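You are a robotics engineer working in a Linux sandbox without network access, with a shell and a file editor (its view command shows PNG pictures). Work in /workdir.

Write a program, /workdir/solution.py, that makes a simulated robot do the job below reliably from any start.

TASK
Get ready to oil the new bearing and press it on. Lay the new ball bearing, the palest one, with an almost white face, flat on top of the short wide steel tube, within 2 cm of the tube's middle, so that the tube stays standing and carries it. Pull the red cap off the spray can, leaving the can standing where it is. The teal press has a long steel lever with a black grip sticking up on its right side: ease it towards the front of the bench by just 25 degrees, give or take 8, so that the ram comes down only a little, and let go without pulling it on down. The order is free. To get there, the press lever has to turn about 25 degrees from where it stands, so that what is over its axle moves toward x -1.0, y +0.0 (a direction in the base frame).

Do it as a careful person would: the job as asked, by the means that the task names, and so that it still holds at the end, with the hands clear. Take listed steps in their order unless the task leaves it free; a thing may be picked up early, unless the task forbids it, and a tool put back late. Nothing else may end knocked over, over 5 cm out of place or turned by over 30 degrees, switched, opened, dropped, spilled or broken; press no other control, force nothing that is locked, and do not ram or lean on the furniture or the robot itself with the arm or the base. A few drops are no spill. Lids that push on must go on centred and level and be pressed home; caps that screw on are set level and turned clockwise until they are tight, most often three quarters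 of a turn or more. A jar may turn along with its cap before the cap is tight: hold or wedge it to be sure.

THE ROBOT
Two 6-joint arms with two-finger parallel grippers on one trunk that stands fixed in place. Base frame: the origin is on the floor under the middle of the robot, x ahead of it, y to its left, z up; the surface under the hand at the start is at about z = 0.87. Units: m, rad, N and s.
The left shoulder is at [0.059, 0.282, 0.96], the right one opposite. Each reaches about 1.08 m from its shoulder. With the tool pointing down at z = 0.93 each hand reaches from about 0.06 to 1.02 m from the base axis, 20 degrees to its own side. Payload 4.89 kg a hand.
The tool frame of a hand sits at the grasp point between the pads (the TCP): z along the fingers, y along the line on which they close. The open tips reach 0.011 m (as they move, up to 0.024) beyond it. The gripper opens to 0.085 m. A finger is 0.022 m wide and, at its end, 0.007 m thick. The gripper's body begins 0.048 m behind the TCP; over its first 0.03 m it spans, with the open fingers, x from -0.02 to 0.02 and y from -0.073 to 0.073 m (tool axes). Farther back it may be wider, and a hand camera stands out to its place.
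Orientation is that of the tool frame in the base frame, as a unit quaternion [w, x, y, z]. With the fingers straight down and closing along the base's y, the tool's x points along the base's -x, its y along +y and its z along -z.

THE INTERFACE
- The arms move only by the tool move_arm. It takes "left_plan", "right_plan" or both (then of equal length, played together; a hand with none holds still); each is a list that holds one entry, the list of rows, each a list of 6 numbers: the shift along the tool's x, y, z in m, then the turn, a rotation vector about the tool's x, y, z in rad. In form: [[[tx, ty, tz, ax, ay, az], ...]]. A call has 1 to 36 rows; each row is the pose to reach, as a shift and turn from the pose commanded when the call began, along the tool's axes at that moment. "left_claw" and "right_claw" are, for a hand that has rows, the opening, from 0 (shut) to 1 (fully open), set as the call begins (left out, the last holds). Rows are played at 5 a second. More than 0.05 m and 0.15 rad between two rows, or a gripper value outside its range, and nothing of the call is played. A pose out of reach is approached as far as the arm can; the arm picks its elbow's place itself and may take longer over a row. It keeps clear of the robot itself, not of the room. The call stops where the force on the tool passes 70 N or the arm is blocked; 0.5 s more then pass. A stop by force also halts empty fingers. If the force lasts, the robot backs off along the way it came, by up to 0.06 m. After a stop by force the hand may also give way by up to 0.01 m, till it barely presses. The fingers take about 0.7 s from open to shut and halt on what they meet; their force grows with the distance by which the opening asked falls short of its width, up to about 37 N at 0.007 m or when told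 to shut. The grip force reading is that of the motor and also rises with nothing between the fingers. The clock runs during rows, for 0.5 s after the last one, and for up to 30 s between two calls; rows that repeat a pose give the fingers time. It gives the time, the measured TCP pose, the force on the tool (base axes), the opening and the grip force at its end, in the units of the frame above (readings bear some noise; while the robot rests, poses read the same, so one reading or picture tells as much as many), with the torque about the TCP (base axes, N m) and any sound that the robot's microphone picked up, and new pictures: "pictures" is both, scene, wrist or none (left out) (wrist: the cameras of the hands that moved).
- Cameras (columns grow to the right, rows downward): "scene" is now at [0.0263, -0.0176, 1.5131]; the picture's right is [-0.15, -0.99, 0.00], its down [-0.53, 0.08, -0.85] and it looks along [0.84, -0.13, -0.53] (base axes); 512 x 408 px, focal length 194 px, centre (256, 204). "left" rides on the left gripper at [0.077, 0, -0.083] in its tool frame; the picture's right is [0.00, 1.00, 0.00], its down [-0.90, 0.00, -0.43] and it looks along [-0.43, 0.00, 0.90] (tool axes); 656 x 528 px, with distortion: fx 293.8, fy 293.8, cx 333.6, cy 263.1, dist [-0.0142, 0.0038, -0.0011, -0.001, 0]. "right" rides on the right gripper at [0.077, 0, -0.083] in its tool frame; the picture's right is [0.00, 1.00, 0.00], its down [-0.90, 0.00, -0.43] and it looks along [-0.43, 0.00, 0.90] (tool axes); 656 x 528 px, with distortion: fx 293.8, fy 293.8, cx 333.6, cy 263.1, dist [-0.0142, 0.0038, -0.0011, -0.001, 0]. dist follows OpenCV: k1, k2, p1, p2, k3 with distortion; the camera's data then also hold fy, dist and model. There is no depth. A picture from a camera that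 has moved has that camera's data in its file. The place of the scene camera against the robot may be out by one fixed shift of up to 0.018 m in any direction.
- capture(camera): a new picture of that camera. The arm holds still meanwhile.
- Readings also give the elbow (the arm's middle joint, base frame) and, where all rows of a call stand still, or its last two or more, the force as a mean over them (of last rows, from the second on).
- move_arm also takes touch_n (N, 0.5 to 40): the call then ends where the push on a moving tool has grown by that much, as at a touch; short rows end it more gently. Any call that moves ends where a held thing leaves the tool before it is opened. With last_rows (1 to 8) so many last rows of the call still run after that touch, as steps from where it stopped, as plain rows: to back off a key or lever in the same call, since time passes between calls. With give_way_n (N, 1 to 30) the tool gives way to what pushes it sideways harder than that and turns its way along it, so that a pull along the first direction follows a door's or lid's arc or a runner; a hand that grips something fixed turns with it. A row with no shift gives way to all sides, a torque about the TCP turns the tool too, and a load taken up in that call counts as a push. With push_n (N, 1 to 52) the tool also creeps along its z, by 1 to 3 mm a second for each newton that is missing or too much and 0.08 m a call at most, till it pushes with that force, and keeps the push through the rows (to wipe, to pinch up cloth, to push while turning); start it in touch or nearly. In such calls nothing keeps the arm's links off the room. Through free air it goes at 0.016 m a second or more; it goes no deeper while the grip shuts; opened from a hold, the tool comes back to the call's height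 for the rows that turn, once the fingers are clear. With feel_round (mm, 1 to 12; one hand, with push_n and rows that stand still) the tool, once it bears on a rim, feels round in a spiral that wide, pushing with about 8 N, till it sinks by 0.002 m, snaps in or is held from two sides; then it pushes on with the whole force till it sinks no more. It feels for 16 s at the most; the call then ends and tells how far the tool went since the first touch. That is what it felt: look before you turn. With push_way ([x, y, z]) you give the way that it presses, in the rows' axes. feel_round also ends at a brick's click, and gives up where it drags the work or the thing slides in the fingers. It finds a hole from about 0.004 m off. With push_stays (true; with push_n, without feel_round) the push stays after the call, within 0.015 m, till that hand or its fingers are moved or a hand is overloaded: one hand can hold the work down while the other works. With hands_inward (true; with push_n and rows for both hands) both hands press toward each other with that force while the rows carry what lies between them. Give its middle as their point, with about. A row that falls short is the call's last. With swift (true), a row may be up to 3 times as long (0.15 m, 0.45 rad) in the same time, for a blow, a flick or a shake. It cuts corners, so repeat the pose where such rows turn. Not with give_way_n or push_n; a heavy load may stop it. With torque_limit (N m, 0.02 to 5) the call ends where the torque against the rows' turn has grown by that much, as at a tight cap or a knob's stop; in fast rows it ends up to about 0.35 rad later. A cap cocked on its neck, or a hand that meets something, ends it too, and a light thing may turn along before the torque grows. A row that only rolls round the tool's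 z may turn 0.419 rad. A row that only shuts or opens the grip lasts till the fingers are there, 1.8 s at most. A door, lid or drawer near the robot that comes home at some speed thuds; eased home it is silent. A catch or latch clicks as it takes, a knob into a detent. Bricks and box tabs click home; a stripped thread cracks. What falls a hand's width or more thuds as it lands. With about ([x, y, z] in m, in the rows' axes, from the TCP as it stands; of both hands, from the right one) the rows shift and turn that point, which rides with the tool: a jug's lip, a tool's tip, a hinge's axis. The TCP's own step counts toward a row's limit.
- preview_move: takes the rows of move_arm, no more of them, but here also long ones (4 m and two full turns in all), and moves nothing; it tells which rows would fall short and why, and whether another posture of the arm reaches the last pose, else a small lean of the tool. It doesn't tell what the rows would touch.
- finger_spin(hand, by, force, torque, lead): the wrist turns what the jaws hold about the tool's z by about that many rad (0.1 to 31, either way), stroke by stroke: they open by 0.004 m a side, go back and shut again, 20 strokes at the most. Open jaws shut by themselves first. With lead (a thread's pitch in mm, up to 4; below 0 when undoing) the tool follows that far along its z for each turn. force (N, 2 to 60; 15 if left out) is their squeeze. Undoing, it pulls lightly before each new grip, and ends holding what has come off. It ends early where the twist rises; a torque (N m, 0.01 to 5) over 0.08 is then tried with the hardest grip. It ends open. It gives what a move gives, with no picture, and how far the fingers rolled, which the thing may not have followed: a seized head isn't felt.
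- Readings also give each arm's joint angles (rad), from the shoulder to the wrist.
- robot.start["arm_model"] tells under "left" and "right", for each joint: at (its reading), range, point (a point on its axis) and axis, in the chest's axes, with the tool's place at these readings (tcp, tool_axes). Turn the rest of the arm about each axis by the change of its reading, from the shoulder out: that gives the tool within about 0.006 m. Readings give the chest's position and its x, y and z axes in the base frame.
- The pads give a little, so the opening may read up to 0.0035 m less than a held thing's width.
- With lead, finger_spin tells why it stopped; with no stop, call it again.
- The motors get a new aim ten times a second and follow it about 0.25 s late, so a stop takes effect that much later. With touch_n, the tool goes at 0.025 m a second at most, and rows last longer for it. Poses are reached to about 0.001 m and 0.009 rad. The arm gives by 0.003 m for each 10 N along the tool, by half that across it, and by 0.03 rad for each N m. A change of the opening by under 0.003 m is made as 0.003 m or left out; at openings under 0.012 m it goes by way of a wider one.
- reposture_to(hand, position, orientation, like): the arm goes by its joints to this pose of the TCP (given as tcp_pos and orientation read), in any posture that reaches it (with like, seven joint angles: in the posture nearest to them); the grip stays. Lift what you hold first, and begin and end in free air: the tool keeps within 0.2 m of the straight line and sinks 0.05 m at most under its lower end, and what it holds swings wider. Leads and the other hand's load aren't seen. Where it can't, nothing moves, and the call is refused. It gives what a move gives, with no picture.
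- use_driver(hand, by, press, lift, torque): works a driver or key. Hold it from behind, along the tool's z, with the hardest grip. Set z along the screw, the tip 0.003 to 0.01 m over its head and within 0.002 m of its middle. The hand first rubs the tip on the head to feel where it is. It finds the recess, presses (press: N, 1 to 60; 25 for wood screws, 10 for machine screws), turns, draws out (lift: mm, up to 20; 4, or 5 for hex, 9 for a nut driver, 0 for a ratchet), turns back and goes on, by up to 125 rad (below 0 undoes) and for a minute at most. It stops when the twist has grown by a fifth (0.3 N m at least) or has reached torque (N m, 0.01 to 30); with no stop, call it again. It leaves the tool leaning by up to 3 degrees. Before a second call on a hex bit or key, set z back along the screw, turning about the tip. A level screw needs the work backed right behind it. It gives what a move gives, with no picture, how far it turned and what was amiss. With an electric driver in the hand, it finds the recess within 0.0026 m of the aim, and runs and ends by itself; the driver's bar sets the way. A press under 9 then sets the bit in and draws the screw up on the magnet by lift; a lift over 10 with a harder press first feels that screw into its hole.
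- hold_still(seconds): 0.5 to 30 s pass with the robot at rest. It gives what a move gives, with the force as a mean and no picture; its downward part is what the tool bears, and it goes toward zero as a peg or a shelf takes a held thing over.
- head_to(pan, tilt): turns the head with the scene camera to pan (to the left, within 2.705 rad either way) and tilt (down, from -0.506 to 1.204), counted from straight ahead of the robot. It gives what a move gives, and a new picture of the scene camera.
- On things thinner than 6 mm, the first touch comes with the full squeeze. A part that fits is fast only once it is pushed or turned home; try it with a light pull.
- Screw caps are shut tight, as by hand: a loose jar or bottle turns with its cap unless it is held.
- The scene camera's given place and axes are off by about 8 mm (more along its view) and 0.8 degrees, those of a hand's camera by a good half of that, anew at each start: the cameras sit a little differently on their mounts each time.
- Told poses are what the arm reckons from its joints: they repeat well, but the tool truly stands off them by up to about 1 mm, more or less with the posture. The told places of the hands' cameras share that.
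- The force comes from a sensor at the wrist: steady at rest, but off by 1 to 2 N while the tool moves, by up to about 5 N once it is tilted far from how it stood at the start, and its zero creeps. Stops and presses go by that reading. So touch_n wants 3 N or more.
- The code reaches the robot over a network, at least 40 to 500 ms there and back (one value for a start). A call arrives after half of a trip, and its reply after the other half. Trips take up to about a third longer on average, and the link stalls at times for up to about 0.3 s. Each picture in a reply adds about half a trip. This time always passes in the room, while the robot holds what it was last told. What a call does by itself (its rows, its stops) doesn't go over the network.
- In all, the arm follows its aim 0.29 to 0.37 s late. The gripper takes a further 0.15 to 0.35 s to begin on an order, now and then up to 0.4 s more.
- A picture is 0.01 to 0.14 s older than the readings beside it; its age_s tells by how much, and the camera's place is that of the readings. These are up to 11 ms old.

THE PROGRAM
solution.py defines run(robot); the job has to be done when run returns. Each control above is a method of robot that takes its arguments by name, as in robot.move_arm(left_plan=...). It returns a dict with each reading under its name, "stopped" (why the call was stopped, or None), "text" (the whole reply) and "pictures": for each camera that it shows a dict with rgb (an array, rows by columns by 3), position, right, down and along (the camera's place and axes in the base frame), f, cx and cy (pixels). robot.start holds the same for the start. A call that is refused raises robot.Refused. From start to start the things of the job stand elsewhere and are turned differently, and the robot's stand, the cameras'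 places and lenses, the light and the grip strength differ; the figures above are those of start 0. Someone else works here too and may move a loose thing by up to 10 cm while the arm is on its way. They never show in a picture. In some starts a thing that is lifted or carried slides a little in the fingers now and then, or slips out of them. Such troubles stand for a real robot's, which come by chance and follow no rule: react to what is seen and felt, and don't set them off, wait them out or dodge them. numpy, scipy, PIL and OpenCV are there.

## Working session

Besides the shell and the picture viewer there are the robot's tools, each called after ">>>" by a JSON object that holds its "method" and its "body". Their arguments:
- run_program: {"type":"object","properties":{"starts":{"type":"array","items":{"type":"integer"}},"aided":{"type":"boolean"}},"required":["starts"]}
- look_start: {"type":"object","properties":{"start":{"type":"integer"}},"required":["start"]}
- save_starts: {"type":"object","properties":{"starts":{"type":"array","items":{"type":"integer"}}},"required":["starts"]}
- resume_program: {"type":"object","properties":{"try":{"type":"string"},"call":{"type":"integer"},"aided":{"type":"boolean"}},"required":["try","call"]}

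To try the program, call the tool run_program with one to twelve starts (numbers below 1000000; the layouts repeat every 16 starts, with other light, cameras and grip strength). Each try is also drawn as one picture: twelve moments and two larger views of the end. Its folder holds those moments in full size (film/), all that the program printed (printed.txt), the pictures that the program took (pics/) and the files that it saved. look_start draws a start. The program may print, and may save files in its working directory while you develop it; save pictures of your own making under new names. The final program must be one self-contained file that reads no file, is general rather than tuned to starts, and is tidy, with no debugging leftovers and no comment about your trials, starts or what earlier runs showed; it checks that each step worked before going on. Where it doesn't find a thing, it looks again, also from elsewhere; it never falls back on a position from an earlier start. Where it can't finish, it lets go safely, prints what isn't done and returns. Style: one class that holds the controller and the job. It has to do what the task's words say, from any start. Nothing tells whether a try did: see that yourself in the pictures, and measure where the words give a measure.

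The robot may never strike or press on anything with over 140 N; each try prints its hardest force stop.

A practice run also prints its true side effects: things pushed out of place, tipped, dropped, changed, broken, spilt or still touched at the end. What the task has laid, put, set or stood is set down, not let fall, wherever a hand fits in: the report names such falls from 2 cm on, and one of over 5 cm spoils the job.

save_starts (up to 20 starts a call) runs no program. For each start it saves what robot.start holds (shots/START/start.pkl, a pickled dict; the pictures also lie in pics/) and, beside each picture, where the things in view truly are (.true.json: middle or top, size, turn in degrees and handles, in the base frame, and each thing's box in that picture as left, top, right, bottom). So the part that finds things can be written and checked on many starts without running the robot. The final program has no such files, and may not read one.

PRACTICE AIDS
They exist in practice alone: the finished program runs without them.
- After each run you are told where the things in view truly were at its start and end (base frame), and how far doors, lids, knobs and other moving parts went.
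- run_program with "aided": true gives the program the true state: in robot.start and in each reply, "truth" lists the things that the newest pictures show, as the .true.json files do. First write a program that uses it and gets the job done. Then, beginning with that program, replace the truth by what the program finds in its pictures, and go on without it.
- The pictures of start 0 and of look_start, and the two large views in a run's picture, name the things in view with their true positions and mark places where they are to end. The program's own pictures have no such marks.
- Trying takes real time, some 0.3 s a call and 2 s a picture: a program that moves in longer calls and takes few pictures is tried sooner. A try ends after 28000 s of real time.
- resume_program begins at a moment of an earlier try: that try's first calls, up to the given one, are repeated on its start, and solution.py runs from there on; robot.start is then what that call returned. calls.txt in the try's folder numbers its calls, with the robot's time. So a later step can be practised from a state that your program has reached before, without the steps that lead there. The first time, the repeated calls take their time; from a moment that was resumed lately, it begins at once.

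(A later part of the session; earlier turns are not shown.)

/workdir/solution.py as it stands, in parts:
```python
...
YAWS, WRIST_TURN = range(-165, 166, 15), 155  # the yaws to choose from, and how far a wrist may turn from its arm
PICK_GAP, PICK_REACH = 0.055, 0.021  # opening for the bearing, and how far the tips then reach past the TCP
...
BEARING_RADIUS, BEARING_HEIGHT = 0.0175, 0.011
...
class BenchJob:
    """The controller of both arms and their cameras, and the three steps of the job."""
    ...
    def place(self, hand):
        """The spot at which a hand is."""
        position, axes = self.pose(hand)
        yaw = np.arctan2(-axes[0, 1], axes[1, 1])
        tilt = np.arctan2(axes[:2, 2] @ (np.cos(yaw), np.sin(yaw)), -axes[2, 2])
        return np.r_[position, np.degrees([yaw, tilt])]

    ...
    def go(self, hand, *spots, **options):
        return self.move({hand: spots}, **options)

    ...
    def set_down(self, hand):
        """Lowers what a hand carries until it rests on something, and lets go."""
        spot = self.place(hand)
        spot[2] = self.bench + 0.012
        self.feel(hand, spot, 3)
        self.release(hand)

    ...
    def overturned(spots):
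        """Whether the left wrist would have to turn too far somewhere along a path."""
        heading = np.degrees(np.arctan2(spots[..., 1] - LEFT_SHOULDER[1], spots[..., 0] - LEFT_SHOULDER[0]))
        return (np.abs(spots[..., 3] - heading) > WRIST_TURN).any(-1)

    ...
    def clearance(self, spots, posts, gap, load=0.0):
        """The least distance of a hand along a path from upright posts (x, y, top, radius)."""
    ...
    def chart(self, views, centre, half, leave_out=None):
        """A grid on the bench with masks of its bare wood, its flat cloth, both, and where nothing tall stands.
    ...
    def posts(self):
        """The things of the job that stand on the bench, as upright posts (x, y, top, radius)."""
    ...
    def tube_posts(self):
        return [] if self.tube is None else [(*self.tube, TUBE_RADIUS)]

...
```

>>> {"method": "run_program", "body": {"starts": [8,10,11,12,13,1,4,6]}}

```text
start 8: the program ran to its end; ended at 193 s after 93 calls; force stops 0; side effects: none; picture: runs/017_start8/film.png
truly, at the start (base frame, m): new bearing middle [0.587, 0.42, 0.882], turned -120.0 degrees; wide drift tube middle [0.47, -0.042, 0.89], turned 92.0 degrees; penetrating oil can middle [0.374, -0.033, 0.951], turned 32.0 degrees; press lever middle [0.875, -0.378, 1.402], turned to 0.0 degrees (shut 0.0, open 190.0); press ram middle [0.78, -0.32, 1.325], slid to 0.0 (shut 0.0, open 0.112); lid middle [0.374, -0.033, 1.023], turned 32.0 degrees; pulley screw middle [0.614, 0.251, 0.885], turned -90.0 degrees; long bolt middle [0.608, 0.294, 0.884], turned 131.0 degrees; rubber foot middle [0.585, 0.229, 0.882], turned -90.0 degrees; narrow drift tube middle [0.58, -0.15, 0.9], turned -90.0 degrees; belt pulley middle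 [0.614, 0.251, 0.884], turned -90.0 degrees; long bolt middle [0.615, 0.283, 0.882], turned 13.0 degrees; long bolt middle [0.616, 0.274, 0.88], turned 147.0 degrees; long bolt middle [0.635, 0.299, 0.884], turned -3.0 degrees; short screw middle [0.631, 0.264, 0.881], turned 75.0 degrees; short driver bit middle [0.647, 0.242, 0.886], turned 61.0 degrees
truly, at the end (base frame, m): new bearing middle [0.475, -0.041, 0.915], turned -136.0 degrees; wide drift tube middle [0.47, -0.042, 0.89], turned 92.0 degrees; penetrating oil can middle [0.374, -0.033, 0.951], turned 32.0 degrees; press lever middle [0.875, -0.378, 1.402], turned to 0.0 degrees (shut 0.0, open 190.0); rubber mallet middle [0.49, -0.37, 0.899], turned -82.0 degrees; motor end shield middle [0.651, 0.552, 0.916], turned -49.0 degrees; old bearing middle [0.638, 0.507, 0.882], turned -70.0 degrees; steel parts dish middle [0.65, -0.52, 0.891], turned -90.0 degrees; safety goggles middle [0.32, -0.27, 0.907], turned -80.0 degrees; press ram middle [0.78, -0.32, 1.325], slid to 0.0 (shut 0.0, open 0.112); long bolt middle [0.608, 0.294, 0.884], turned 131.0 degrees; long bolt middle [0.615, 0.283, 0.882], turned 13.0 degrees; grub screw middle [0.585, 0.261, 0.879], turned 131.0 degrees
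truly, parts that move: press lever turns from 0 (shut) to 190 (open) degrees: 0 at the start, 0 to 0 on the way, 0 at the end; press ram slides from 0 (shut) to 112 (open) mm: 0 at the start, 0 to 0 on the way, 0 at the end; inner ring turns from 0 (shut) to 360 (open) degrees: 0 at the start, -0.2 to 1.3 on the way, 1.3 at the end; inner ring turns from 0 (shut) to 360 (open) degrees: 0 at the start, -0.2 to 0 on the way, -0.2 at the end; inner ring turns from 0 (shut) to 360 (open) degrees: 0 at the start, 0 to 0 on the way, 0 at the end; inner ring turns from 0 (shut) to 360 (open) degrees: -0.2 at the start, -0.2 to -0.2 on the way, -0.2 at the end
TEST: staged edge [ 0.481  0.298  0.899 -0.115 -0.   ]
At 86 s: staged.
All three steps are done.

start 10: the program ran to its end; ended at 188 s after 92 calls; force stops 0; side effects: none; picture: runs/017_start10/film.png
truly, at the start (base frame, m): new bearing middle [0.587, 0.37, 0.882], turned -120.0 degrees; wide drift tube middle [0.314, -0.036, 0.89], turned 34.0 degrees; penetrating oil can middle [0.361, 0.056, 0.951], turned -173.0 degrees; press lever middle [0.875, -0.428, 1.402], turned to 0.0 degrees (shut 0.0, open 190.0); press ram middle [0.78, -0.37, 1.325], slid to 0.0 (shut 0.0, open 0.112); lid middle [0.361, 0.056, 1.023], turned -173.0 degrees; narrow drift tube middle [0.58, -0.2, 0.9], turned -90.0 degrees; long bolt middle [0.608, 0.244, 0.884], turned 131.0 degrees; pulley screw middle [0.614, 0.201, 0.885], turned -90.0 degrees; grub screw middle [0.585, 0.211, 0.879], turned 131.0 degrees; long bolt middle [0.615, 0.233, 0.882], turned 13.0 degrees; inner ring middle [0.587, 0.37, 0.882], turned to 0.0 degrees (shut 0.0, open 360.0); long bolt middle [0.635, 0.249, 0.884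], turned -3.0 degrees; belt pulley middle [0.614, 0.201, 0.884], turned -90.0 degrees; rubber foot middle [0.585, 0.179, 0.882], turned -90.0 degrees; long bolt middle [0.616, 0.224, 0.88], turned 147.0 degrees
truly, at the end (base frame, m): new bearing middle [0.311, -0.038, 0.915], turned -116.0 degrees; wide drift tube middle [0.314, -0.036, 0.89], turned 34.0 degrees; penetrating oil can middle [0.361, 0.056, 0.951], turned -173.0 degrees; press lever middle [0.875, -0.428, 1.402], turned to 0.0 degrees (shut 0.0, open 190.0); rubber mallet middle [0.49, -0.42, 0.899], turned -82.0 degrees; safety goggles middle [0.32, -0.32, 0.907], turned -80.0 degrees; motor end shield middle [0.651, 0.502, 0.916], turned -49.0 degrees; old bearing middle [0.638, 0.457, 0.882], turned -70.0 degrees; press ram middle [0.78, -0.37, 1.325], slid to 0.0 (shut 0.0, open 0.112); steel parts dish middle [0.65, -0.57, 0.891], turned -90.0 degrees
truly, parts that move: press lever turns from 0 (shut) to 190 (open) degrees: 0 at the start, 0 to 0 on the way, 0 at the end; press ram slides from 0 (shut) to 112 (open) mm: 0 at the start, 0 to 0 on the way, 0 at the end; inner ring turns from 0 (shut) to 360 (open) degrees: 0 at the start, 0 to 0 on the way, 0 at the end; inner ring turns from 0 (shut) to 360 (open) degrees: 0 at the start, 0 to 0 on the way, 0 at the end; inner ring turns from 0 (shut) to 360 (open) degrees: 0 at the start, 0 to 0 on the way, 0 at the end; inner ring turns from 0 (shut) to 360 (open) degrees: 0 at the start, 0 to 0 on the way, 0 at the end; inner ring turns from 0 (shut) to 360 (open) degrees: 0 at the start, 0 to 0 on the way, 0 at the end; inner ring turns from 0 (shut) to 360 (open) degrees: 0 at the start, 0 to 0 on the way, 0 at the end
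TEST: staged edge [ 0.481  0.322  0.899 -0.     0.115]
At 84 s: staged.
All three steps are done.

start 11: the program ran to its end; ended at 186 s after 92 calls; force stops 0; side effects: none; picture: runs/017_start11/film.png
truly, at the start (base frame, m): new bearing middle [0.587, 0.42, 0.882], turned -120.0 degrees; wide drift tube middle [0.411, -0.083, 0.89], turned -119.0 degrees; penetrating oil can middle [0.343, 0.016, 0.951], turned -121.0 degrees; press lever middle [0.875, -0.378, 1.402], turned to 0.0 degrees (shut 0.0, open 190.0); press ram middle [0.78, -0.32, 1.325], slid to 0.0 (shut 0.0, open 0.112); pulley screw middle [0.614, 0.251, 0.885], turned -90.0 degrees; long bolt middle [0.608, 0.294, 0.884], turned 131.0 degrees; rubber foot middle [0.585, 0.229, 0.882], turned -90.0 degrees; narrow drift tube middle [0.58, -0.15, 0.9], turned -90.0 degrees; belt pulley middle [0.614, 0.251, 0.884], turned -90.0 degrees; long bolt middle [0.615, 0.283, 0.882], turned 13.0 degrees; long bolt middle [0.616, 0.274, 0.88], turned 147.0 degrees; long bolt middle [0.635, 0.299, 0.884], turned -3.0 degrees; short screw middle [0.631, 0.264, 0.881], turned 75.0 degrees; short driver bit middle [0.647, 0.242, 0.886], turned 61.0 degrees; lid middle [0.343, 0.016, 1.023], turned -121.0 degrees
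truly, at the end (base frame, m): new bearing middle [0.41, -0.086, 0.915], turned -126.0 degrees; wide drift tube middle [0.411, -0.083, 0.89], turned -119.0 degrees; penetrating oil can middle [0.343, 0.016, 0.951], turned -121.0 degrees; press lever middle [0.875, -0.378, 1.402], turned to 0.0 degrees (shut 0.0, open 190.0); rubber mallet middle [0.49, -0.37, 0.899], turned -82.0 degrees; motor end shield middle [0.651, 0.552, 0.916], turned -49.0 degrees; old bearing middle [0.638, 0.507, 0.882], turned -70.0 degrees; steel parts dish middle [0.65, -0.52, 0.891], turned -90.0 degrees; safety goggles middle [0.32, -0.27, 0.907], turned -80.0 degrees; press ram middle [0.78, -0.32, 1.325], slid to 0.0 (shut 0.0, open 0.112)
truly, parts that move: press lever turns from 0 (shut) to 190 (open) degrees: 0 at the start, 0 to 0 on the way, 0 at the end; press ram slides from 0 (shut) to 112 (open) mm: 0 at the start, 0 to 0 on the way, 0 at the end; inner ring turns from 0 (shut) to 360 (open) degrees: 0 at the start, 0 to 0 on the way, 0 at the end; inner ring turns from 0 (shut) to 360 (open) degrees: 0 at the start, 0 to 0 on the way, 0 at the end; inner ring turns from 0 (shut) to 360 (open) degrees: 0 at the start, 0 to 0 on the way, 0 at the end; inner ring turns from 0 (shut) to 360 (open) degrees: -0.1 at the start, -0.1 to -0.1 on the way, -0.1 at the end; inner ring turns from 0 (shut) to 360 (open) degrees: 0 at the start, 0 to 0 on the way, 0 at the end
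TEST: staged edge [ 0.486  0.34   0.905 -0.115  0.   ]
At 84 s: staged.
All three steps are done.

start 12: the program ran to its end; ended at 191 s after 92 calls; force stops 0; side effects: none; picture: runs/017_start12/film.png
truly, at the start (base frame, m): new bearing middle [0.587, 0.42, 0.882], turned -120.0 degrees; wide drift tube middle [0.284, -0.071, 0.89], turned 60.0 degrees; penetrating oil can middle [0.287, 0.059, 0.951], turned -113.0 degrees; press lever middle [0.875, -0.378, 1.402], turned to 0.0 degrees (shut 0.0, open 190.0); press ram middle [0.78, -0.32, 1.325], slid to 0.0 (shut 0.0, open 0.112); pulley screw middle [0.614, 0.251, 0.885], turned -90.0 degrees; long bolt middle [0.608, 0.294, 0.884], turned 131.0 degrees; rubber foot middle [0.585, 0.229, 0.882], turned -90.0 degrees; narrow drift tube middle [0.58, -0.15, 0.9], turned -90.0 degrees; belt pulley middle [0.614, 0.251, 0.884], turned -90.0 degrees; long bolt middle [0.615, 0.283, 0.882], turned 13.0 degrees; long bolt middle [0.616, 0.274, 0.88], turned 147.0 degrees; long bolt middle [0.635, 0.299, 0.884], turned -3.0 degrees; short screw middle [0.631, 0.264, 0.881], turned 75.0 degrees; short driver bit middle [0.647, 0.242, 0.886], turned 61.0 degrees; lid middle [0.287, 0.059, 1.023], turned -113.0 degrees
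truly, at the end (base frame, m): new bearing middle [0.283, -0.074, 0.915], turned -134.0 degrees; wide drift tube middle [0.284, -0.071, 0.89], turned 60.0 degrees; penetrating oil can middle [0.287, 0.059, 0.951], turned -113.0 degrees; press lever middle [0.875, -0.378, 1.402], turned to 0.0 degrees (shut 0.0, open 190.0); rubber mallet middle [0.49, -0.37, 0.899], turned -82.0 degrees; motor end shield middle [0.651, 0.552, 0.916], turned -49.0 degrees; old bearing middle [0.638, 0.507, 0.882], turned -70.0 degrees; steel parts dish middle [0.65, -0.52, 0.891], turned -90.0 degrees; safety goggles middle [0.32, -0.27, 0.907], turned -80.0 degrees; press ram middle [0.78, -0.32, 1.325], slid to 0.0 (shut 0.0, open 0.112)
truly, parts that move: press lever turns from 0 (shut) to 190 (open) degrees: 0 at the start, 0 to 0 on the way, 0 at the end; press ram slides from 0 (shut) to 112 (open) mm: 0 at the start, 0 to 0 on the way, 0 at the end; inner ring turns from 0 (shut) to 360 (open) degrees: 0 at the start, 0 to 0.1 on the way, 0.1 at the end; inner ring turns from 0 (shut) to 360 (open) degrees: 0 at the start, 0 to 0 on the way, 0 at the end; inner ring turns from 0 (shut) to 360 (open) degrees: 0 at the start, 0 to 0 on the way, 0 at the end; inner ring turns from 0 (shut) to 360 (open) degrees: 0.1 at the start, 0.1 to 0.1 on the way, 0.1 at the end; inner ring turns from 0 (shut) to 360 (open) degrees: 0.1 at the start, 0.1 to 0.1 on the way, 0.1 at the end
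TEST: staged edge [ 0.487  0.31   0.9    0.    -0.115]
At 86 s: staged.
All three steps are done.

start 13: the program ran to its end; ended at 194 s after 92 calls; force stops 0; side effects: none; picture: runs/017_start13/film.png
truly, at the start (base frame, m): new bearing middle [0.587, 0.37, 0.882], turned -120.0 degrees; wide drift tube middle [0.445, 0.038, 0.89], turned -71.0 degrees; penetrating oil can middle [0.338, -0.078, 0.951], turned -26.0 degrees; press lever middle [0.875, -0.428, 1.402], turned to 0.0 degrees (shut 0.0, open 190.0); press ram middle [0.78, -0.37, 1.325], slid to 0.0 (shut 0.0, open 0.112); lid middle [0.338, -0.078, 1.023], turned -26.0 degrees; narrow drift tube middle [0.58, -0.2, 0.9], turned -90.0 degrees; long bolt middle [0.608, 0.244, 0.884], turned 131.0 degrees; pulley screw middle [0.614, 0.201, 0.885], turned -90.0 degrees; grub screw middle [0.585, 0.211, 0.879], turned 131.0 degrees; long bolt middle [0.615, 0.233, 0.882], turned 13.0 degrees; inner ring middle [0.587, 0.37, 0.882], turned to 0.0 degrees (shut 0.0, open 360.0); long bolt middle [0.635, 0.249, 0.884], turned -3.0 degrees; belt pulley middle [0.614, 0.201, 0.884], turned -90.0 degrees; rubber foot middle [0.585, 0.179, 0.882], turned -90.0 degrees; long bolt middle [0.616, 0.224, 0.88], turned 147.0 degrees
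truly, at the end (base frame, m): new bearing middle [0.442, 0.037, 0.915], turned -118.0 degrees; wide drift tube middle [0.445, 0.038, 0.89], turned -71.0 degrees; penetrating oil can middle [0.338, -0.078, 0.951], turned -26.0 degrees; press lever middle [0.875, -0.428, 1.402], turned to 0.0 degrees (shut 0.0, open 190.0); rubber mallet middle [0.49, -0.42, 0.899], turned -82.0 degrees; safety goggles middle [0.32, -0.32, 0.907], turned -80.0 degrees; motor end shield middle [0.651, 0.502, 0.916], turned -49.0 degrees; old bearing middle [0.638, 0.457, 0.882], turned -70.0 degrees; press ram middle [0.78, -0.37, 1.325], slid to 0.0 (shut 0.0, open 0.112); steel parts dish middle [0.65, -0.57, 0.891], turned -90.0 degrees
truly, parts that move: press lever turns from 0 (shut) to 190 (open) degrees: 0 at the start, 0 to 0 on the way, 0 at the end; press ram slides from 0 (shut) to 112 (open) mm: 0 at the start, 0 to 0 on the way, 0 at the end; inner ring turns from 0 (shut) to 360 (open) degrees: 0 at the start, -0.2 to 0 on the way, -0.1 at the end; inner ring turns from 0 (shut) to 360 (open) degrees: 0 at the start, 0 to 0 on the way, 0 at the end; inner ring turns from 0 (shut) to 360 (open) degrees: 0 at the start, 0 to 0 on the way, 0 at the end; inner ring turns from 0 (shut) to 360 (open) degrees: -0.2 at the start, -0.2 to -0.2 on the way, -0.2 at the end
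TEST: staged edge [0.484 0.315 0.899 0.115 0.   ]
At 87 s: staged.
All three steps are done.

start 1: the program ran to its end; ended at 227 s after 106 calls; force stops 0; side effects: none; picture: runs/017_start1/film.png
truly, at the start (base frame, m): new bearing middle [0.587, 0.42, 0.882], turned -120.0 degrees; wide drift tube middle [0.292, -0.06, 0.89], turned -175.0 degrees; penetrating oil can middle [0.348, 0.095, 0.951], turned 58.0 degrees; press lever middle [0.875, -0.378, 1.402], turned to 0.0 degrees (shut 0.0, open 190.0); press ram middle [0.78, -0.32, 1.325], slid to 0.0 (shut 0.0, open 0.112); lid middle [0.348, 0.095, 1.023], turned 58.0 degrees; pulley screw middle [0.614, 0.251, 0.885], turned -90.0 degrees; long bolt middle [0.608, 0.294, 0.884], turned 131.0 degrees; rubber foot middle [0.585, 0.229, 0.882], turned -90.0 degrees; belt pulley middle [0.614, 0.251, 0.884], turned -90.0 degrees; long bolt middle [0.615, 0.283, 0.882], turned 13.0 degrees; narrow drift tube middle [0.58, -0.15, 0.9], turned -90.0 degrees; long bolt middle [0.616, 0.274, 0.88], turned 147.0 degrees; long bolt middle [0.635, 0.299, 0.884], turned -3.0 degrees; short screw middle [0.631, 0.264, 0.881], turned 75.0 degrees; short driver bit middle [0.647, 0.242, 0.886], turned 61.0 degrees
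truly, at the end (base frame, m): new bearing middle [0.29, -0.061, 0.915], turned -94.0 degrees; wide drift tube middle [0.292, -0.06, 0.89], turned -175.0 degrees; penetrating oil can middle [0.348, 0.095, 0.951], turned 58.0 degrees; press lever middle [0.875, -0.378, 1.402], turned to 0.0 degrees (shut 0.0, open 190.0); rubber mallet middle [0.49, -0.37, 0.899], turned -82.0 degrees; motor end shield middle [0.651, 0.552, 0.916], turned -49.0 degrees; old bearing middle [0.638, 0.507, 0.882], turned -70.0 degrees; steel parts dish middle [0.65, -0.52, 0.891], turned -90.0 degrees; safety goggles middle [0.32, -0.27, 0.907], turned -80.0 degrees; press ram middle [0.78, -0.32, 1.325], slid to 0.0 (shut 0.0, open 0.112)
truly, parts that move: press lever turns from 0 (shut) to 190 (open) degrees: 0 at the start, 0 to 0 on the way, 0 at the end; press ram slides from 0 (shut) to 112 (open) mm: 0 at the start, 0 to 0 on the way, 0 at the end; inner ring turns from 0 (shut) to 360 (open) degrees: 0 at the start, 0 to 0.7 on the way, 0.7 at the end; inner ring turns from 0 (shut) to 360 (open) degrees: 0 at the start, 0 to 0 on the way, 0 at the end; inner ring turns from 0 (shut) to 360 (open) degrees: 0 at the start, 0 to 0 on the way, 0 at the end; inner ring turns from 0 (shut) to 360 (open) degrees: 0 at the start, 0 to 0 on the way, 0 at the end; inner ring turns from 0 (shut) to 360 (open) degrees: 0.6 at the start, 0.6 to 0.6 on the way, 0.6 at the end; inner ring turns from 0 (shut) to 360 (open) degrees: 0.7 at the start, 0.7 to 0.7 on the way, 0.7 at the end
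TEST: staged wood [  0.413   0.224   0.89  103.177 -65.003]
At 104 s: staged.
All three steps are done.

start 4: the program ran to its end; ended at 230 s after 105 calls; force stops 0; side effects: none; picture: runs/017_start4/film.png
truly, at the start (base frame, m): new bearing middle [0.587, 0.37, 0.882], turned -120.0 degrees; wide drift tube middle [0.283, -0.072, 0.89], turned -50.0 degrees; penetrating oil can middle [0.438, 0.111, 0.951], turned 81.0 degrees; press lever middle [0.875, -0.428, 1.402], turned to 0.0 degrees (shut 0.0, open 190.0); lid middle [0.438, 0.111, 1.023], turned 81.0 degrees; press ram middle [0.78, -0.37, 1.325], slid to 0.0 (shut 0.0, open 0.112); narrow drift tube middle [0.58, -0.2, 0.9], turned -90.0 degrees; long bolt middle [0.608, 0.244, 0.884], turned 131.0 degrees; pulley screw middle [0.614, 0.201, 0.885], turned -90.0 degrees; grub screw middle [0.585, 0.211, 0.879], turned 131.0 degrees; long bolt middle [0.615, 0.233, 0.882], turned 13.0 degrees; inner ring middle [0.587, 0.37, 0.882], turned to 0.0 degrees (shut 0.0, open 360.0); long bolt middle [0.635, 0.249, 0.884], turned -3.0 degrees; belt pulley middle [0.614, 0.201, 0.884], turned -90.0 degrees; rubber foot middle [0.585, 0.179, 0.882], turned -90.0 degrees; long bolt middle [0.616, 0.224, 0.88], turned 147.0 degrees
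truly, at the end (base frame, m): new bearing middle [0.282, -0.072, 0.915], turned -102.0 degrees; wide drift tube middle [0.283, -0.072, 0.89], turned -50.0 degrees; penetrating oil can middle [0.438, 0.111, 0.951], turned 81.0 degrees; press lever middle [0.875, -0.428, 1.402], turned to 0.0 degrees (shut 0.0, open 190.0); rubber mallet middle [0.49, -0.42, 0.899], turned -82.0 degrees; motor end shield middle [0.651, 0.502, 0.916], turned -49.0 degrees; safety goggles middle [0.32, -0.32, 0.907], turned -80.0 degrees; old bearing middle [0.638, 0.457, 0.882], turned -70.0 degrees; press ram middle [0.78, -0.37, 1.325], slid to 0.0 (shut 0.0, open 0.112); steel parts dish middle [0.65, -0.57, 0.891], turned -90.0 degrees; lid middle [0.438, 0.111, 1.023], turned 81.0 degrees
truly, parts that move: press lever turns from 0 (shut) to 190 (open) degrees: 0 at the start, 0 to 0 on the way, 0 at the end; press ram slides from 0 (shut) to 112 (open) mm: 0 at the start, 0 to 0 on the way, 0 at the end; inner ring turns from 0 (shut) to 360 (open) degrees: 0 at the start, 0 to 0.1 on the way, 0.1 at the end; inner ring turns from 0 (shut) to 360 (open) degrees: 0 at the start, 0 to 0 on the way, 0 at the end; inner ring turns from 0 (shut) to 360 (open) degrees: 0 at the start, 0 to 0 on the way, 0 at the end; inner ring turns from 0 (shut) to 360 (open) degrees: -0 at the start, -0 to -0 on the way, -0 at the end; inner ring turns from 0 (shut) to 360 (open) degrees: 0.1 at the start, 0.1 to 0.1 on the way, 0.1 at the end; inner ring turns from 0 (shut) to 360 (open) degrees: 0.1 at the start, 0.1 to 0.1 on the way, 0.1 at the end
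TEST: staged wood [  0.37    0.271   0.89   49.946 -65.12 ]
At 105 s: staged.
All three steps are done.

start 6: the program ran to its end; ended at 240 s after 105 calls; force stops 0; side effects: none; picture: runs/017_start6/film.png
truly, at the start (base frame, m): new bearing middle [0.637, 0.37, 0.882], turned -120.0 degrees; wide drift tube middle [0.468, -0.143, 0.89], turned -27.0 degrees; penetrating oil can middle [0.475, 0.064, 0.951], turned -29.0 degrees; press lever middle [0.925, -0.428, 1.402], turned to 0.0 degrees (shut 0.0, open 190.0); lid middle [0.475, 0.064, 1.023], turned -29.0 degrees; press ram middle [0.83, -0.37, 1.325], slid to 0.0 (shut 0.0, open 0.112); narrow drift tube middle [0.63, -0.2, 0.9], turned -90.0 degrees; safety goggles middle [0.371, -0.324, 0.907], turned -78.0 degrees; long bolt middle [0.658, 0.244, 0.884], turned 131.0 degrees; grub screw middle [0.635, 0.211, 0.879], turned 131.0 degrees; inner ring middle [0.637, 0.37, 0.882], turned to 0.0 degrees (shut 0.0, open 360.0); pulley screw middle [0.664, 0.201, 0.885], turned -90.0 degrees; long bolt middle [0.665, 0.233, 0.882], turned 13.0 degrees; rubber foot middle [0.635, 0.179, 0.882], turned -90.0 degrees; belt pulley middle [0.664, 0.201, 0.884], turned -90.0 degrees; long bolt middle [0.685, 0.249, 0.884], turned -3.0 degrees
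truly, at the end (base frame, m): new bearing middle [0.467, -0.145, 0.915], turned 11.0 degrees; wide drift tube middle [0.468, -0.143, 0.89], turned -27.0 degrees; penetrating oil can middle [0.475, 0.064, 0.951], turned -29.0 degrees; press lever middle [0.925, -0.428, 1.402], turned to 0.0 degrees (shut 0.0, open 190.0); rubber mallet middle [0.54, -0.42, 0.899], turned -82.0 degrees; safety goggles middle [0.371, -0.324, 0.907], turned -78.0 degrees; motor end shield middle [0.701, 0.502, 0.916], turned -49.0 degrees; old bearing middle [0.688, 0.457, 0.882], turned -70.0 degrees; steel parts dish middle [0.7, -0.57, 0.891], turned -90.0 degrees; press ram middle [0.83, -0.37, 1.325], slid to 0.0 (shut 0.0, open 0.112)
truly, parts that move: press lever turns from 0 (shut) to 190 (open) degrees: 0 at the start, 0 to 0 on the way, 0 at the end; press ram slides from 0 (shut) to 112 (open) mm: 0 at the start, 0 to 0 on the way, 0 at the end; inner ring turns from 0 (shut) to 360 (open) degrees: 0 at the start, 0 to 0.4 on the way, 0.4 at the end; inner ring turns from 0 (shut) to 360 (open) degrees: 0 at the start, 0 to 0 on the way, 0 at the end; inner ring turns from 0 (shut) to 360 (open) degrees: 0 at the start, 0 to 0 on the way, 0 at the end; inner ring turns from 0 (shut) to 360 (open) degrees: 0.2 at the start, 0.2 to 0.2 on the way, 0.2 at the end
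TEST: staged cloth [  0.569   0.28    0.897 119.729 -64.857]
At 106 s: staged.
All three steps are done.
```

```bash
cd /workdir/dev; cat > x6.py <<'E'

# staged test: lay the bearing right beside the tube or the can, then report it lost
_done = set()
def _stage(self, chart, _old=BenchJob.bring_bearing):
    if 'staged' in _done: return _old(self, chart)
    _done.add('staged')
    rng = np.random.default_rng(); b = self.bench
    kind = rng.choice(['tube', 'tube', 'can'])
    room = self.room(chart, chart.wood)
    for _ in range(2000):
        a = rng.uniform(0, 6.28); d = rng.uniform(0.037, 0.045) if kind == 'tube' else rng.uniform(0.075, 0.085)
        at = (self.tube if kind == 'tube' else self.can)[:2] + d * np.array([np.cos(a), np.sin(a)])
        yaw = rng.choice(YAWS); spot = np.r_[at, b + 0.024, yaw, 0]
        edge = self.bearing_lead[0] - 0.09
        if 0.26 < at[0] < edge - 0.03 and not self.overturned(spot[None]) and abs(yaw) < 120 and self.clearance(spot[None], self.posts() + self.tube_posts(), PICK_GAP, BEARING_RADIUS) > 0.001: break
    else: print('TEST: no place'); return _old(self, chart)
    here = self.place("left")
    self.go("left", np.r_[here[:2], b + 0.22, here[3:]], np.r_[at, b + 0.22, yaw, 0], np.r_[at, b + 0.08, yaw, 0])
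    self.set_down("left")
    print('TEST: staged', kind, round(d, 3), self.place("left").round(3))
    raise RuntimeError("staged")
BenchJob.bring_bearing = _stage
BenchJob.lever_is_eased = lambda self: True
E
cd ..; cat src/*.py dev/dbg.py dev/x6.py > solution.py; python -c "import solution"
```

```text
(no output)
```

>>> {"method": "run_program", "body": {"starts": [2,3,5,9,14,15]}}

```text
start 2: the program ran to its end; ended at 268 s after 119 calls; force stops 0; side effects: none; picture: runs/018_start2/film.png
truly, at the start (base frame, m): new bearing middle [0.587, 0.37, 0.882], turned -120.0 degrees; wide drift tube middle [0.357, 0.034, 0.89], turned -10.0 degrees; penetrating oil can middle [0.393, -0.043, 0.951], turned 66.0 degrees; press lever middle [0.875, -0.428, 1.402], turned to 0.0 degrees (shut 0.0, open 190.0); press ram middle [0.78, -0.37, 1.325], slid to 0.0 (shut 0.0, open 0.112); lid middle [0.393, -0.043, 1.023], turned 66.0 degrees; narrow drift tube middle [0.58, -0.2, 0.9], turned -90.0 degrees; long bolt middle [0.608, 0.244, 0.884], turned 131.0 degrees; pulley screw middle [0.614, 0.201, 0.885], turned -90.0 degrees; grub screw middle [0.585, 0.211, 0.879], turned 131.0 degrees; long bolt middle [0.615, 0.233, 0.882], turned 13.0 degrees; inner ring middle [0.587, 0.37, 0.882], turned to 0.0 degrees (shut 0.0, open 360.0); long bolt middle [0.635, 0.249, 0.884], turned -3.0 degrees; belt pulley middle [0.614, 0.201, 0.884], turned -90.0 degrees; rubber foot middle [0.585, 0.179, 0.882], turned -90.0 degrees; long bolt middle [0.616, 0.224, 0.88], turned 147.0 degrees
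truly, at the end (base frame, m): new bearing middle [0.357, 0.035, 0.915], turned -105.0 degrees; wide drift tube middle [0.357, 0.034, 0.89], turned -10.0 degrees; penetrating oil can middle [0.393, -0.043, 0.951], turned 66.0 degrees; press lever middle [0.875, -0.428, 1.402], turned to 0.0 degrees (shut 0.0, open 190.0); rubber mallet middle [0.49, -0.42, 0.899], turned -82.0 degrees; safety goggles middle [0.32, -0.32, 0.907], turned -80.0 degrees; motor end shield middle [0.651, 0.502, 0.916], turned -49.0 degrees; old bearing middle [0.638, 0.457, 0.882], turned -70.0 degrees; press ram middle [0.78, -0.37, 1.325], slid to 0.0 (shut 0.0, open 0.112); steel parts dish middle [0.65, -0.57, 0.891], turned -90.0 degrees
truly, parts that move: press lever turns from 0 (shut) to 190 (open) degrees: 0 at the start, 0 to 0 on the way, 0 at the end; press ram slides from 0 (shut) to 112 (open) mm: 0 at the start, 0 to 0 on the way, 0 at the end; inner ring turns from 0 (shut) to 360 (open) degrees: 0 at the start, 0 to 0 on the way, -0 at the end; inner ring turns from 0 (shut) to 360 (open) degrees: 0 at the start, 0 to 0 on the way, -0 at the end; inner ring turns from 0 (shut) to 360 (open) degrees: 0 at the start, 0 to 0 on the way, 0 at the end
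TEST: staged can 0.081 [ 3.1100e-01 -3.8000e-02  8.9300e-01 -4.4922e+01 -3.7000e-02]
At 162 s: staged.
All three steps are done.

start 3: the program ran to its end; ended at 280 s after 118 calls; force stops 0; side effects: none; picture: runs/018_start3/film.png
truly, at the start (base frame, m): new bearing middle [0.587, 0.42, 0.882], turned -120.0 degrees; wide drift tube middle [0.28, -0.008, 0.89], turned 141.0 degrees; penetrating oil can middle [0.448, 0.006, 0.951], turned -50.0 degrees; press lever middle [0.875, -0.378, 1.402], turned to 0.0 degrees (shut 0.0, open 190.0); press ram middle [0.78, -0.32, 1.325], slid to 0.0 (shut 0.0, open 0.112); lid middle [0.448, 0.006, 1.023], turned -50.0 degrees; pulley screw middle [0.614, 0.251, 0.885], turned -90.0 degrees; long bolt middle [0.608, 0.294, 0.884], turned 131.0 degrees; rubber foot middle [0.585, 0.229, 0.882], turned -90.0 degrees; narrow drift tube middle [0.58, -0.15, 0.9], turned -90.0 degrees; belt pulley middle [0.614, 0.251, 0.884], turned -90.0 degrees; long bolt middle [0.615, 0.283, 0.882], turned 13.0 degrees; long bolt middle [0.616, 0.274, 0.88], turned 147.0 degrees; long bolt middle [0.635, 0.299, 0.884], turned -3.0 degrees; short screw middle [0.631, 0.264, 0.881], turned 75.0 degrees; short driver bit middle [0.647, 0.242, 0.886], turned 61.0 degrees
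truly, at the end (base frame, m): new bearing middle [0.28, -0.006, 0.915], turned 0.0 degrees; wide drift tube middle [0.28, -0.008, 0.89], turned 141.0 degrees; penetrating oil can middle [0.448, 0.006, 0.951], turned -49.0 degrees; press lever middle [0.875, -0.378, 1.402], turned to 0.0 degrees (shut 0.0, open 190.0); rubber mallet middle [0.49, -0.37, 0.899], turned -82.0 degrees; motor end shield middle [0.651, 0.552, 0.916], turned -49.0 degrees; old bearing middle [0.638, 0.507, 0.882], turned -70.0 degrees; steel parts dish middle [0.65, -0.52, 0.891], turned -90.0 degrees; safety goggles middle [0.32, -0.27, 0.907], turned -80.0 degrees; press ram middle [0.78, -0.32, 1.325], slid to 0.0 (shut 0.0, open 0.112); long bolt middle [0.615, 0.283, 0.882], turned 13.0 degrees; grub screw middle [0.585, 0.261, 0.879], turned 131.0 degrees
truly, parts that move: press lever turns from 0 (shut) to 190 (open) degrees: 0 at the start, 0 to 0 on the way, 0 at the end; press ram slides from 0 (shut) to 112 (open) mm: 0 at the start, 0 to 0 on the way, 0 at the end; inner ring turns from 0 (shut) to 360 (open) degrees: 0 at the start, 0 to 0 on the way, -0 at the end; inner ring turns from 0 (shut) to 360 (open) degrees: 0 at the start, 0 to 0 on the way, 0 at the end; inner ring turns from 0 (shut) to 360 (open) degrees: 0 at the start, 0 to 0 on the way, 0 at the end
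At 74 s: what the right hand carried has slipped out.
TEST: staged tube 0.045 [ 2.66000e-01  3.50000e-02  8.93000e-01  1.04702e+02 -2.10000e-02]
At 165 s: staged.
All three steps are done.

start 5: the program ran to its end; ended at 262 s after 119 calls; force stops 0; side effects: none; picture: runs/018_start5/film.png
truly, at the start (base frame, m): new bearing middle [0.587, 0.37, 0.882], turned -120.0 degrees; wide drift tube middle [0.438, 0.0, 0.89], turned -163.0 degrees; penetrating oil can middle [0.268, -0.03, 0.951], turned 178.0 degrees; press lever middle [0.875, -0.428, 1.402], turned to 0.0 degrees (shut 0.0, open 190.0); press ram middle [0.78, -0.37, 1.325], slid to 0.0 (shut 0.0, open 0.112); narrow drift tube middle [0.58, -0.2, 0.9], turned -90.0 degrees; long bolt middle [0.608, 0.244, 0.884], turned 131.0 degrees; pulley screw middle [0.614, 0.201, 0.885], turned -90.0 degrees; grub screw middle [0.585, 0.211, 0.879], turned 131.0 degrees; long bolt middle [0.615, 0.233, 0.882], turned 13.0 degrees; inner ring middle [0.587, 0.37, 0.882], turned to 0.0 degrees (shut 0.0, open 360.0); long bolt middle [0.635, 0.249, 0.884], turned -3.0 degrees; belt pulley middle [0.614, 0.201, 0.884], turned -90.0 degrees; rubber foot middle [0.585, 0.179, 0.882], turned -90.0 degrees; long bolt middle [0.616, 0.224, 0.88], turned 147.0 degrees; short screw middle [0.631, 0.214, 0.881], turned 75.0 degrees
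truly, at the end (base frame, m): new bearing middle [0.437, 0.0, 0.915], turned -165.0 degrees; wide drift tube middle [0.438, 0.0, 0.89], turned -163.0 degrees; penetrating oil can middle [0.268, -0.03, 0.951], turned 179.0 degrees; press lever middle [0.875, -0.428, 1.402], turned to 0.0 degrees (shut 0.0, open 190.0); rubber mallet middle [0.49, -0.42, 0.899], turned -82.0 degrees; motor end shield middle [0.651, 0.502, 0.916], turned -49.0 degrees; safety goggles middle [0.32, -0.32, 0.907], turned -80.0 degrees; old bearing middle [0.638, 0.457, 0.882], turned -70.0 degrees; press ram middle [0.78, -0.37, 1.325], slid to 0.0 (shut 0.0, open 0.112); steel parts dish middle [0.65, -0.57, 0.891], turned -90.0 degrees
truly, parts that move: press lever turns from 0 (shut) to 190 (open) degrees: 0 at the start, 0 to 0 on the way, 0 at the end; press ram slides from 0 (shut) to 112 (open) mm: 0 at the start, 0 to 0 on the way, 0 at the end; inner ring turns from 0 (shut) to 360 (open) degrees: 0 at the start, 0 to 0 on the way, -0 at the end; inner ring turns from 0 (shut) to 360 (open) degrees: 0 at the start, 0 to 0 on the way, 0 at the end; inner ring turns from 0 (shut) to 360 (open) degrees: 0 at the start, 0 to 0 on the way, 0 at the end
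TEST: staged can 0.083 [ 3.5200e-01 -2.8000e-02  8.9300e-01  4.4922e+01 -1.0600e-01]
At 156 s: staged.
All three steps are done.

start 9: the program ran to its end; ended at 258 s after 119 calls; force stops 0; side effects: none; picture: runs/018_start9/film.png
truly, at the start (base frame, m): new bearing middle [0.587, 0.42, 0.882], turned -120.0 degrees; wide drift tube middle [0.288, 0.026, 0.89], turned 104.0 degrees; penetrating oil can middle [0.422, -0.049, 0.951], turned 3.0 degrees; press lever middle [0.875, -0.378, 1.402], turned to 0.0 degrees (shut 0.0, open 190.0); press ram middle [0.78, -0.32, 1.325], slid to 0.0 (shut 0.0, open 0.112); lid middle [0.422, -0.049, 1.023], turned 3.0 degrees; pulley screw middle [0.614, 0.251, 0.885], turned -90.0 degrees; long bolt middle [0.608, 0.294, 0.884], turned 131.0 degrees; rubber foot middle [0.585, 0.229, 0.882], turned -90.0 degrees; narrow drift tube middle [0.58, -0.15, 0.9], turned -90.0 degrees; belt pulley middle [0.614, 0.251, 0.884], turned -90.0 degrees; long bolt middle [0.615, 0.283, 0.882], turned 13.0 degrees; long bolt middle [0.616, 0.274, 0.88], turned 147.0 degrees; long bolt middle [0.635, 0.299, 0.884], turned -3.0 degrees; short screw middle [0.631, 0.264, 0.881], turned 75.0 degrees; short driver bit middle [0.647, 0.242, 0.886], turned 61.0 degrees
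truly, at the end (base frame, m): new bearing middle [0.287, 0.025, 0.915], turned -103.0 degrees; wide drift tube middle [0.288, 0.026, 0.89], turned 104.0 degrees; penetrating oil can middle [0.423, -0.049, 0.951], turned 3.0 degrees; press lever middle [0.875, -0.378, 1.402], turned to 0.0 degrees (shut 0.0, open 190.0); rubber mallet middle [0.49, -0.37, 0.899], turned -82.0 degrees; motor end shield middle [0.651, 0.552, 0.916], turned -49.0 degrees; old bearing middle [0.638, 0.507, 0.882], turned -70.0 degrees; steel parts dish middle [0.65, -0.52, 0.891], turned -90.0 degrees; safety goggles middle [0.32, -0.27, 0.907], turned -80.0 degrees; press ram middle [0.78, -0.32, 1.325], slid to 0.0 (shut 0.0, open 0.112); long bolt middle [0.608, 0.294, 0.884], turned 131.0 degrees; long bolt middle [0.615, 0.283, 0.882], turned 13.0 degrees; grub screw middle [0.585, 0.261, 0.879], turned 131.0 degrees
truly, parts that move: press lever turns from 0 (shut) to 190 (open) degrees: 0 at the start, 0 to 0 on the way, 0 at the end; press ram slides from 0 (shut) to 112 (open) mm: 0 at the start, 0 to 0 on the way, 0 at the end; inner ring turns from 0 (shut) to 360 (open) degrees: 0 at the start, 0 to 0.1 on the way, 0.1 at the end; inner ring turns from 0 (shut) to 360 (open) degrees: 0 at the start, 0 to 0 on the way, -0 at the end; inner ring turns from 0 (shut) to 360 (open) degrees: 0 at the start, 0 to 0 on the way, 0 at the end
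TEST: staged tube 0.044 [ 2.7400e-01 -1.5000e-02  8.9700e-01  7.4886e+01 -4.8000e-02]
At 153 s: staged.
All three steps are done.

start 14: the program ran to its end; ended at 254 s after 119 calls; force stops 0; side effects: none; picture: runs/018_start14/film.png
truly, at the start (base frame, m): new bearing middle [0.587, 0.32, 0.882], turned -120.0 degrees; wide drift tube middle [0.447, -0.169, 0.89], turned -75.0 degrees; penetrating oil can middle [0.435, -0.082, 0.951], turned 46.0 degrees; press lever middle [0.875, -0.478, 1.402], turned to 0.0 degrees (shut 0.0, open 190.0); lid middle [0.435, -0.082, 1.023], turned 46.0 degrees; narrow drift tube middle [0.58, -0.25, 0.9], turned -90.0 degrees; inner ring middle [0.587, 0.32, 0.882], turned to 0.0 degrees (shut 0.0, open 360.0); long bolt middle [0.608, 0.194, 0.884], turned 131.0 degrees; long bolt middle [0.635, 0.199, 0.884], turned -3.0 degrees; long bolt middle [0.615, 0.183, 0.882], turned 13.0 degrees; grub screw middle [0.585, 0.161, 0.879], turned 131.0 degrees; pulley screw middle [0.614, 0.151, 0.885], turned -90.0 degrees; long bolt middle [0.616, 0.174, 0.88], turned 147.0 degrees; belt pulley middle [0.614, 0.151, 0.884], turned -90.0 degrees; rubber foot middle [0.585, 0.129, 0.882], turned -90.0 degrees; short screw middle [0.631, 0.164, 0.881], turned 75.0 degrees
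truly, at the end (base frame, m): new bearing middle [0.447, -0.171, 0.915], turned -116.0 degrees; wide drift tube middle [0.447, -0.169, 0.89], turned -75.0 degrees; penetrating oil can middle [0.435, -0.082, 0.951], turned 47.0 degrees; press lever middle [0.875, -0.478, 1.402], turned to 0.0 degrees (shut 0.0, open 190.0); rubber mallet middle [0.49, -0.47, 0.899], turned -82.0 degrees; safety goggles middle [0.32, -0.37, 0.907], turned -80.0 degrees; press ram middle [0.78, -0.42, 1.325], slid to 0.0 (shut 0.0, open 0.112); motor end shield middle [0.651, 0.452, 0.916], turned -49.0 degrees; old bearing middle [0.638, 0.407, 0.882], turned -70.0 degrees; steel parts dish middle [0.65, -0.62, 0.891], turned -90.0 degrees; narrow drift tube middle [0.58, -0.25, 0.9], turned -90.0 degrees
truly, parts that move: press lever turns from 0 (shut) to 190 (open) degrees: 0 at the start, 0 to 0 on the way, 0 at the end; inner ring turns from 0 (shut) to 360 (open) degrees: 0 at the start, 0 to 0.2 on the way, 0.2 at the end; inner ring turns from 0 (shut) to 360 (open) degrees: 0 at the start, 0 to 0 on the way, -0 at the end; inner ring turns from 0 (shut) to 360 (open) degrees: 0 at the start, 0 to 0 on the way, 0 at the end; press ram slides from 0 (shut) to 112 (open) mm: 0 at the start, 0 to 0 on the way, 0 at the end
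TEST: staged tube 0.042 [ 0.406 -0.161  0.895 30.018  0.14 ]
At 150 s: staged.
All three steps are done.

start 15: the program ran to its end; ended at 255 s after 120 calls; force stops 0; side effects: none; picture: runs/018_start15/film.png
truly, at the start (base frame, m): new bearing middle [0.637, 0.37, 0.882], turned -120.0 degrees; wide drift tube middle [0.412, -0.139, 0.89], turned -136.0 degrees; penetrating oil can middle [0.359, 0.066, 0.951], turned 67.0 degrees; press lever middle [0.925, -0.428, 1.402], turned to 0.0 degrees (shut 0.0, open 190.0); lid middle [0.359, 0.066, 1.023], turned 67.0 degrees; press ram middle [0.83, -0.37, 1.325], slid to 0.0 (shut 0.0, open 0.112); narrow drift tube middle [0.63, -0.2, 0.9], turned -90.0 degrees; safety goggles middle [0.371, -0.324, 0.907], turned -78.0 degrees; long bolt middle [0.658, 0.244, 0.884], turned 131.0 degrees; grub screw middle [0.635, 0.211, 0.879], turned 131.0 degrees; inner ring middle [0.637, 0.37, 0.882], turned to 0.0 degrees (shut 0.0, open 360.0); pulley screw middle [0.664, 0.201, 0.885], turned -90.0 degrees; long bolt middle [0.665, 0.233, 0.882], turned 13.0 degrees; rubber foot middle [0.635, 0.179, 0.882], turned -90.0 degrees; belt pulley middle [0.664, 0.201, 0.884], turned -90.0 degrees; long bolt middle [0.685, 0.249, 0.884], turned -3.0 degrees
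truly, at the end (base frame, m): new bearing middle [0.41, -0.139, 0.915], turned 118.0 degrees; wide drift tube middle [0.412, -0.139, 0.89], turned -136.0 degrees; penetrating oil can middle [0.358, 0.066, 0.951], turned 67.0 degrees; press lever middle [0.925, -0.428, 1.402], turned to 0.0 degrees (shut 0.0, open 190.0); rubber mallet middle [0.54, -0.42, 0.899], turned -82.0 degrees; safety goggles middle [0.371, -0.324, 0.907], turned -78.0 degrees; motor end shield middle [0.701, 0.502, 0.916], turned -49.0 degrees; old bearing middle [0.688, 0.457, 0.882], turned -70.0 degrees; steel parts dish middle [0.7, -0.57, 0.891], turned -90.0 degrees; press ram middle [0.83, -0.37, 1.325], slid to 0.0 (shut 0.0, open 0.112)
truly, parts that move: press lever turns from 0 (shut) to 190 (open) degrees: 0 at the start, 0 to 0 on the way, 0 at the end; press ram slides from 0 (shut) to 112 (open) mm: 0 at the start, 0 to 0 on the way, 0 at the end; inner ring turns from 0 (shut) to 360 (open) degrees: 0 at the start, 0 to 0 on the way, -0 at the end; inner ring turns from 0 (shut) to 360 (open) degrees: 0 at the start, 0 to 0 on the way, -0 at the end; inner ring turns from 0 (shut) to 360 (open) degrees: 0 at the start, 0 to 0 on the way, 0 at the end
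TEST: staged tube 0.039 [ 0.416 -0.1    0.894 89.919 -0.   ]
At 152 s: staged.
All three steps are done.
```

```bash
cd /workdir && cat dev/build.sh && dev/build.sh final && wc -l solution.py && tail -30 solution.py && grep -n -i "test\|dbg\|debug\|truth\|open(" solution.py
```

```text
#!/bin/bash
cd /workdir
if [ "$1" = final ]; then cat src/*.py > solution.py; else cat src/*.py dev/dbg.py > solution.py; fi
python -m pyflakes solution.py 2>/dev/null; python -c "import ast;ast.parse(open('solution.py').read())"; wc -l solution.py
1033 solution.py
1033 solution.py
            score, top = self.ring_near(view, self.tube, TUBE, 0.13)
            lost = score < TUBE.least
            if not lost:
                moved, self.tube = np.linalg.norm(top - self.tube), top
                if moved < 0.012:
                    return np.r_[top - hang, self.place("left")[3], 0]
        raise RuntimeError("the tube does not stay where it is")

    def lay_bearing(self):
        """Takes the new bearing to the tube and lowers it until the tube carries it."""
        tube_views = self.views["left"]
        if self.before_pick:
            self.tip_bearing_flat()
        top = self.find_new_bearing()
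        views = tube_views + self.views["left"]
        chart = self.chart(views, (top + self.tube) / 2, 0.42, top)
        self.before_pick = SimpleNamespace(views=views, chart=chart, top=top)
        self.pick_bearing(top, self.way_to_tube(np.r_[top, 20, 0], chart)[-1][3])
        try:
            resting = self.bring_bearing(chart)
            self.go("left", self.shifted(resting, 0.013 * UP), step=0.02, settle=1)
            if not self.feel("left", self.shifted(resting, -0.01 * UP), 3):
                raise RuntimeError("the bearing did not come to rest on the tube")
            self.release("left")
        finally:
            self.bearing_lead = self.place("left")[:3]


def run(robot):
    BenchJob(robot).run()
292:        """The point nearest to all rays, and its greatest distance from one of them."""
```

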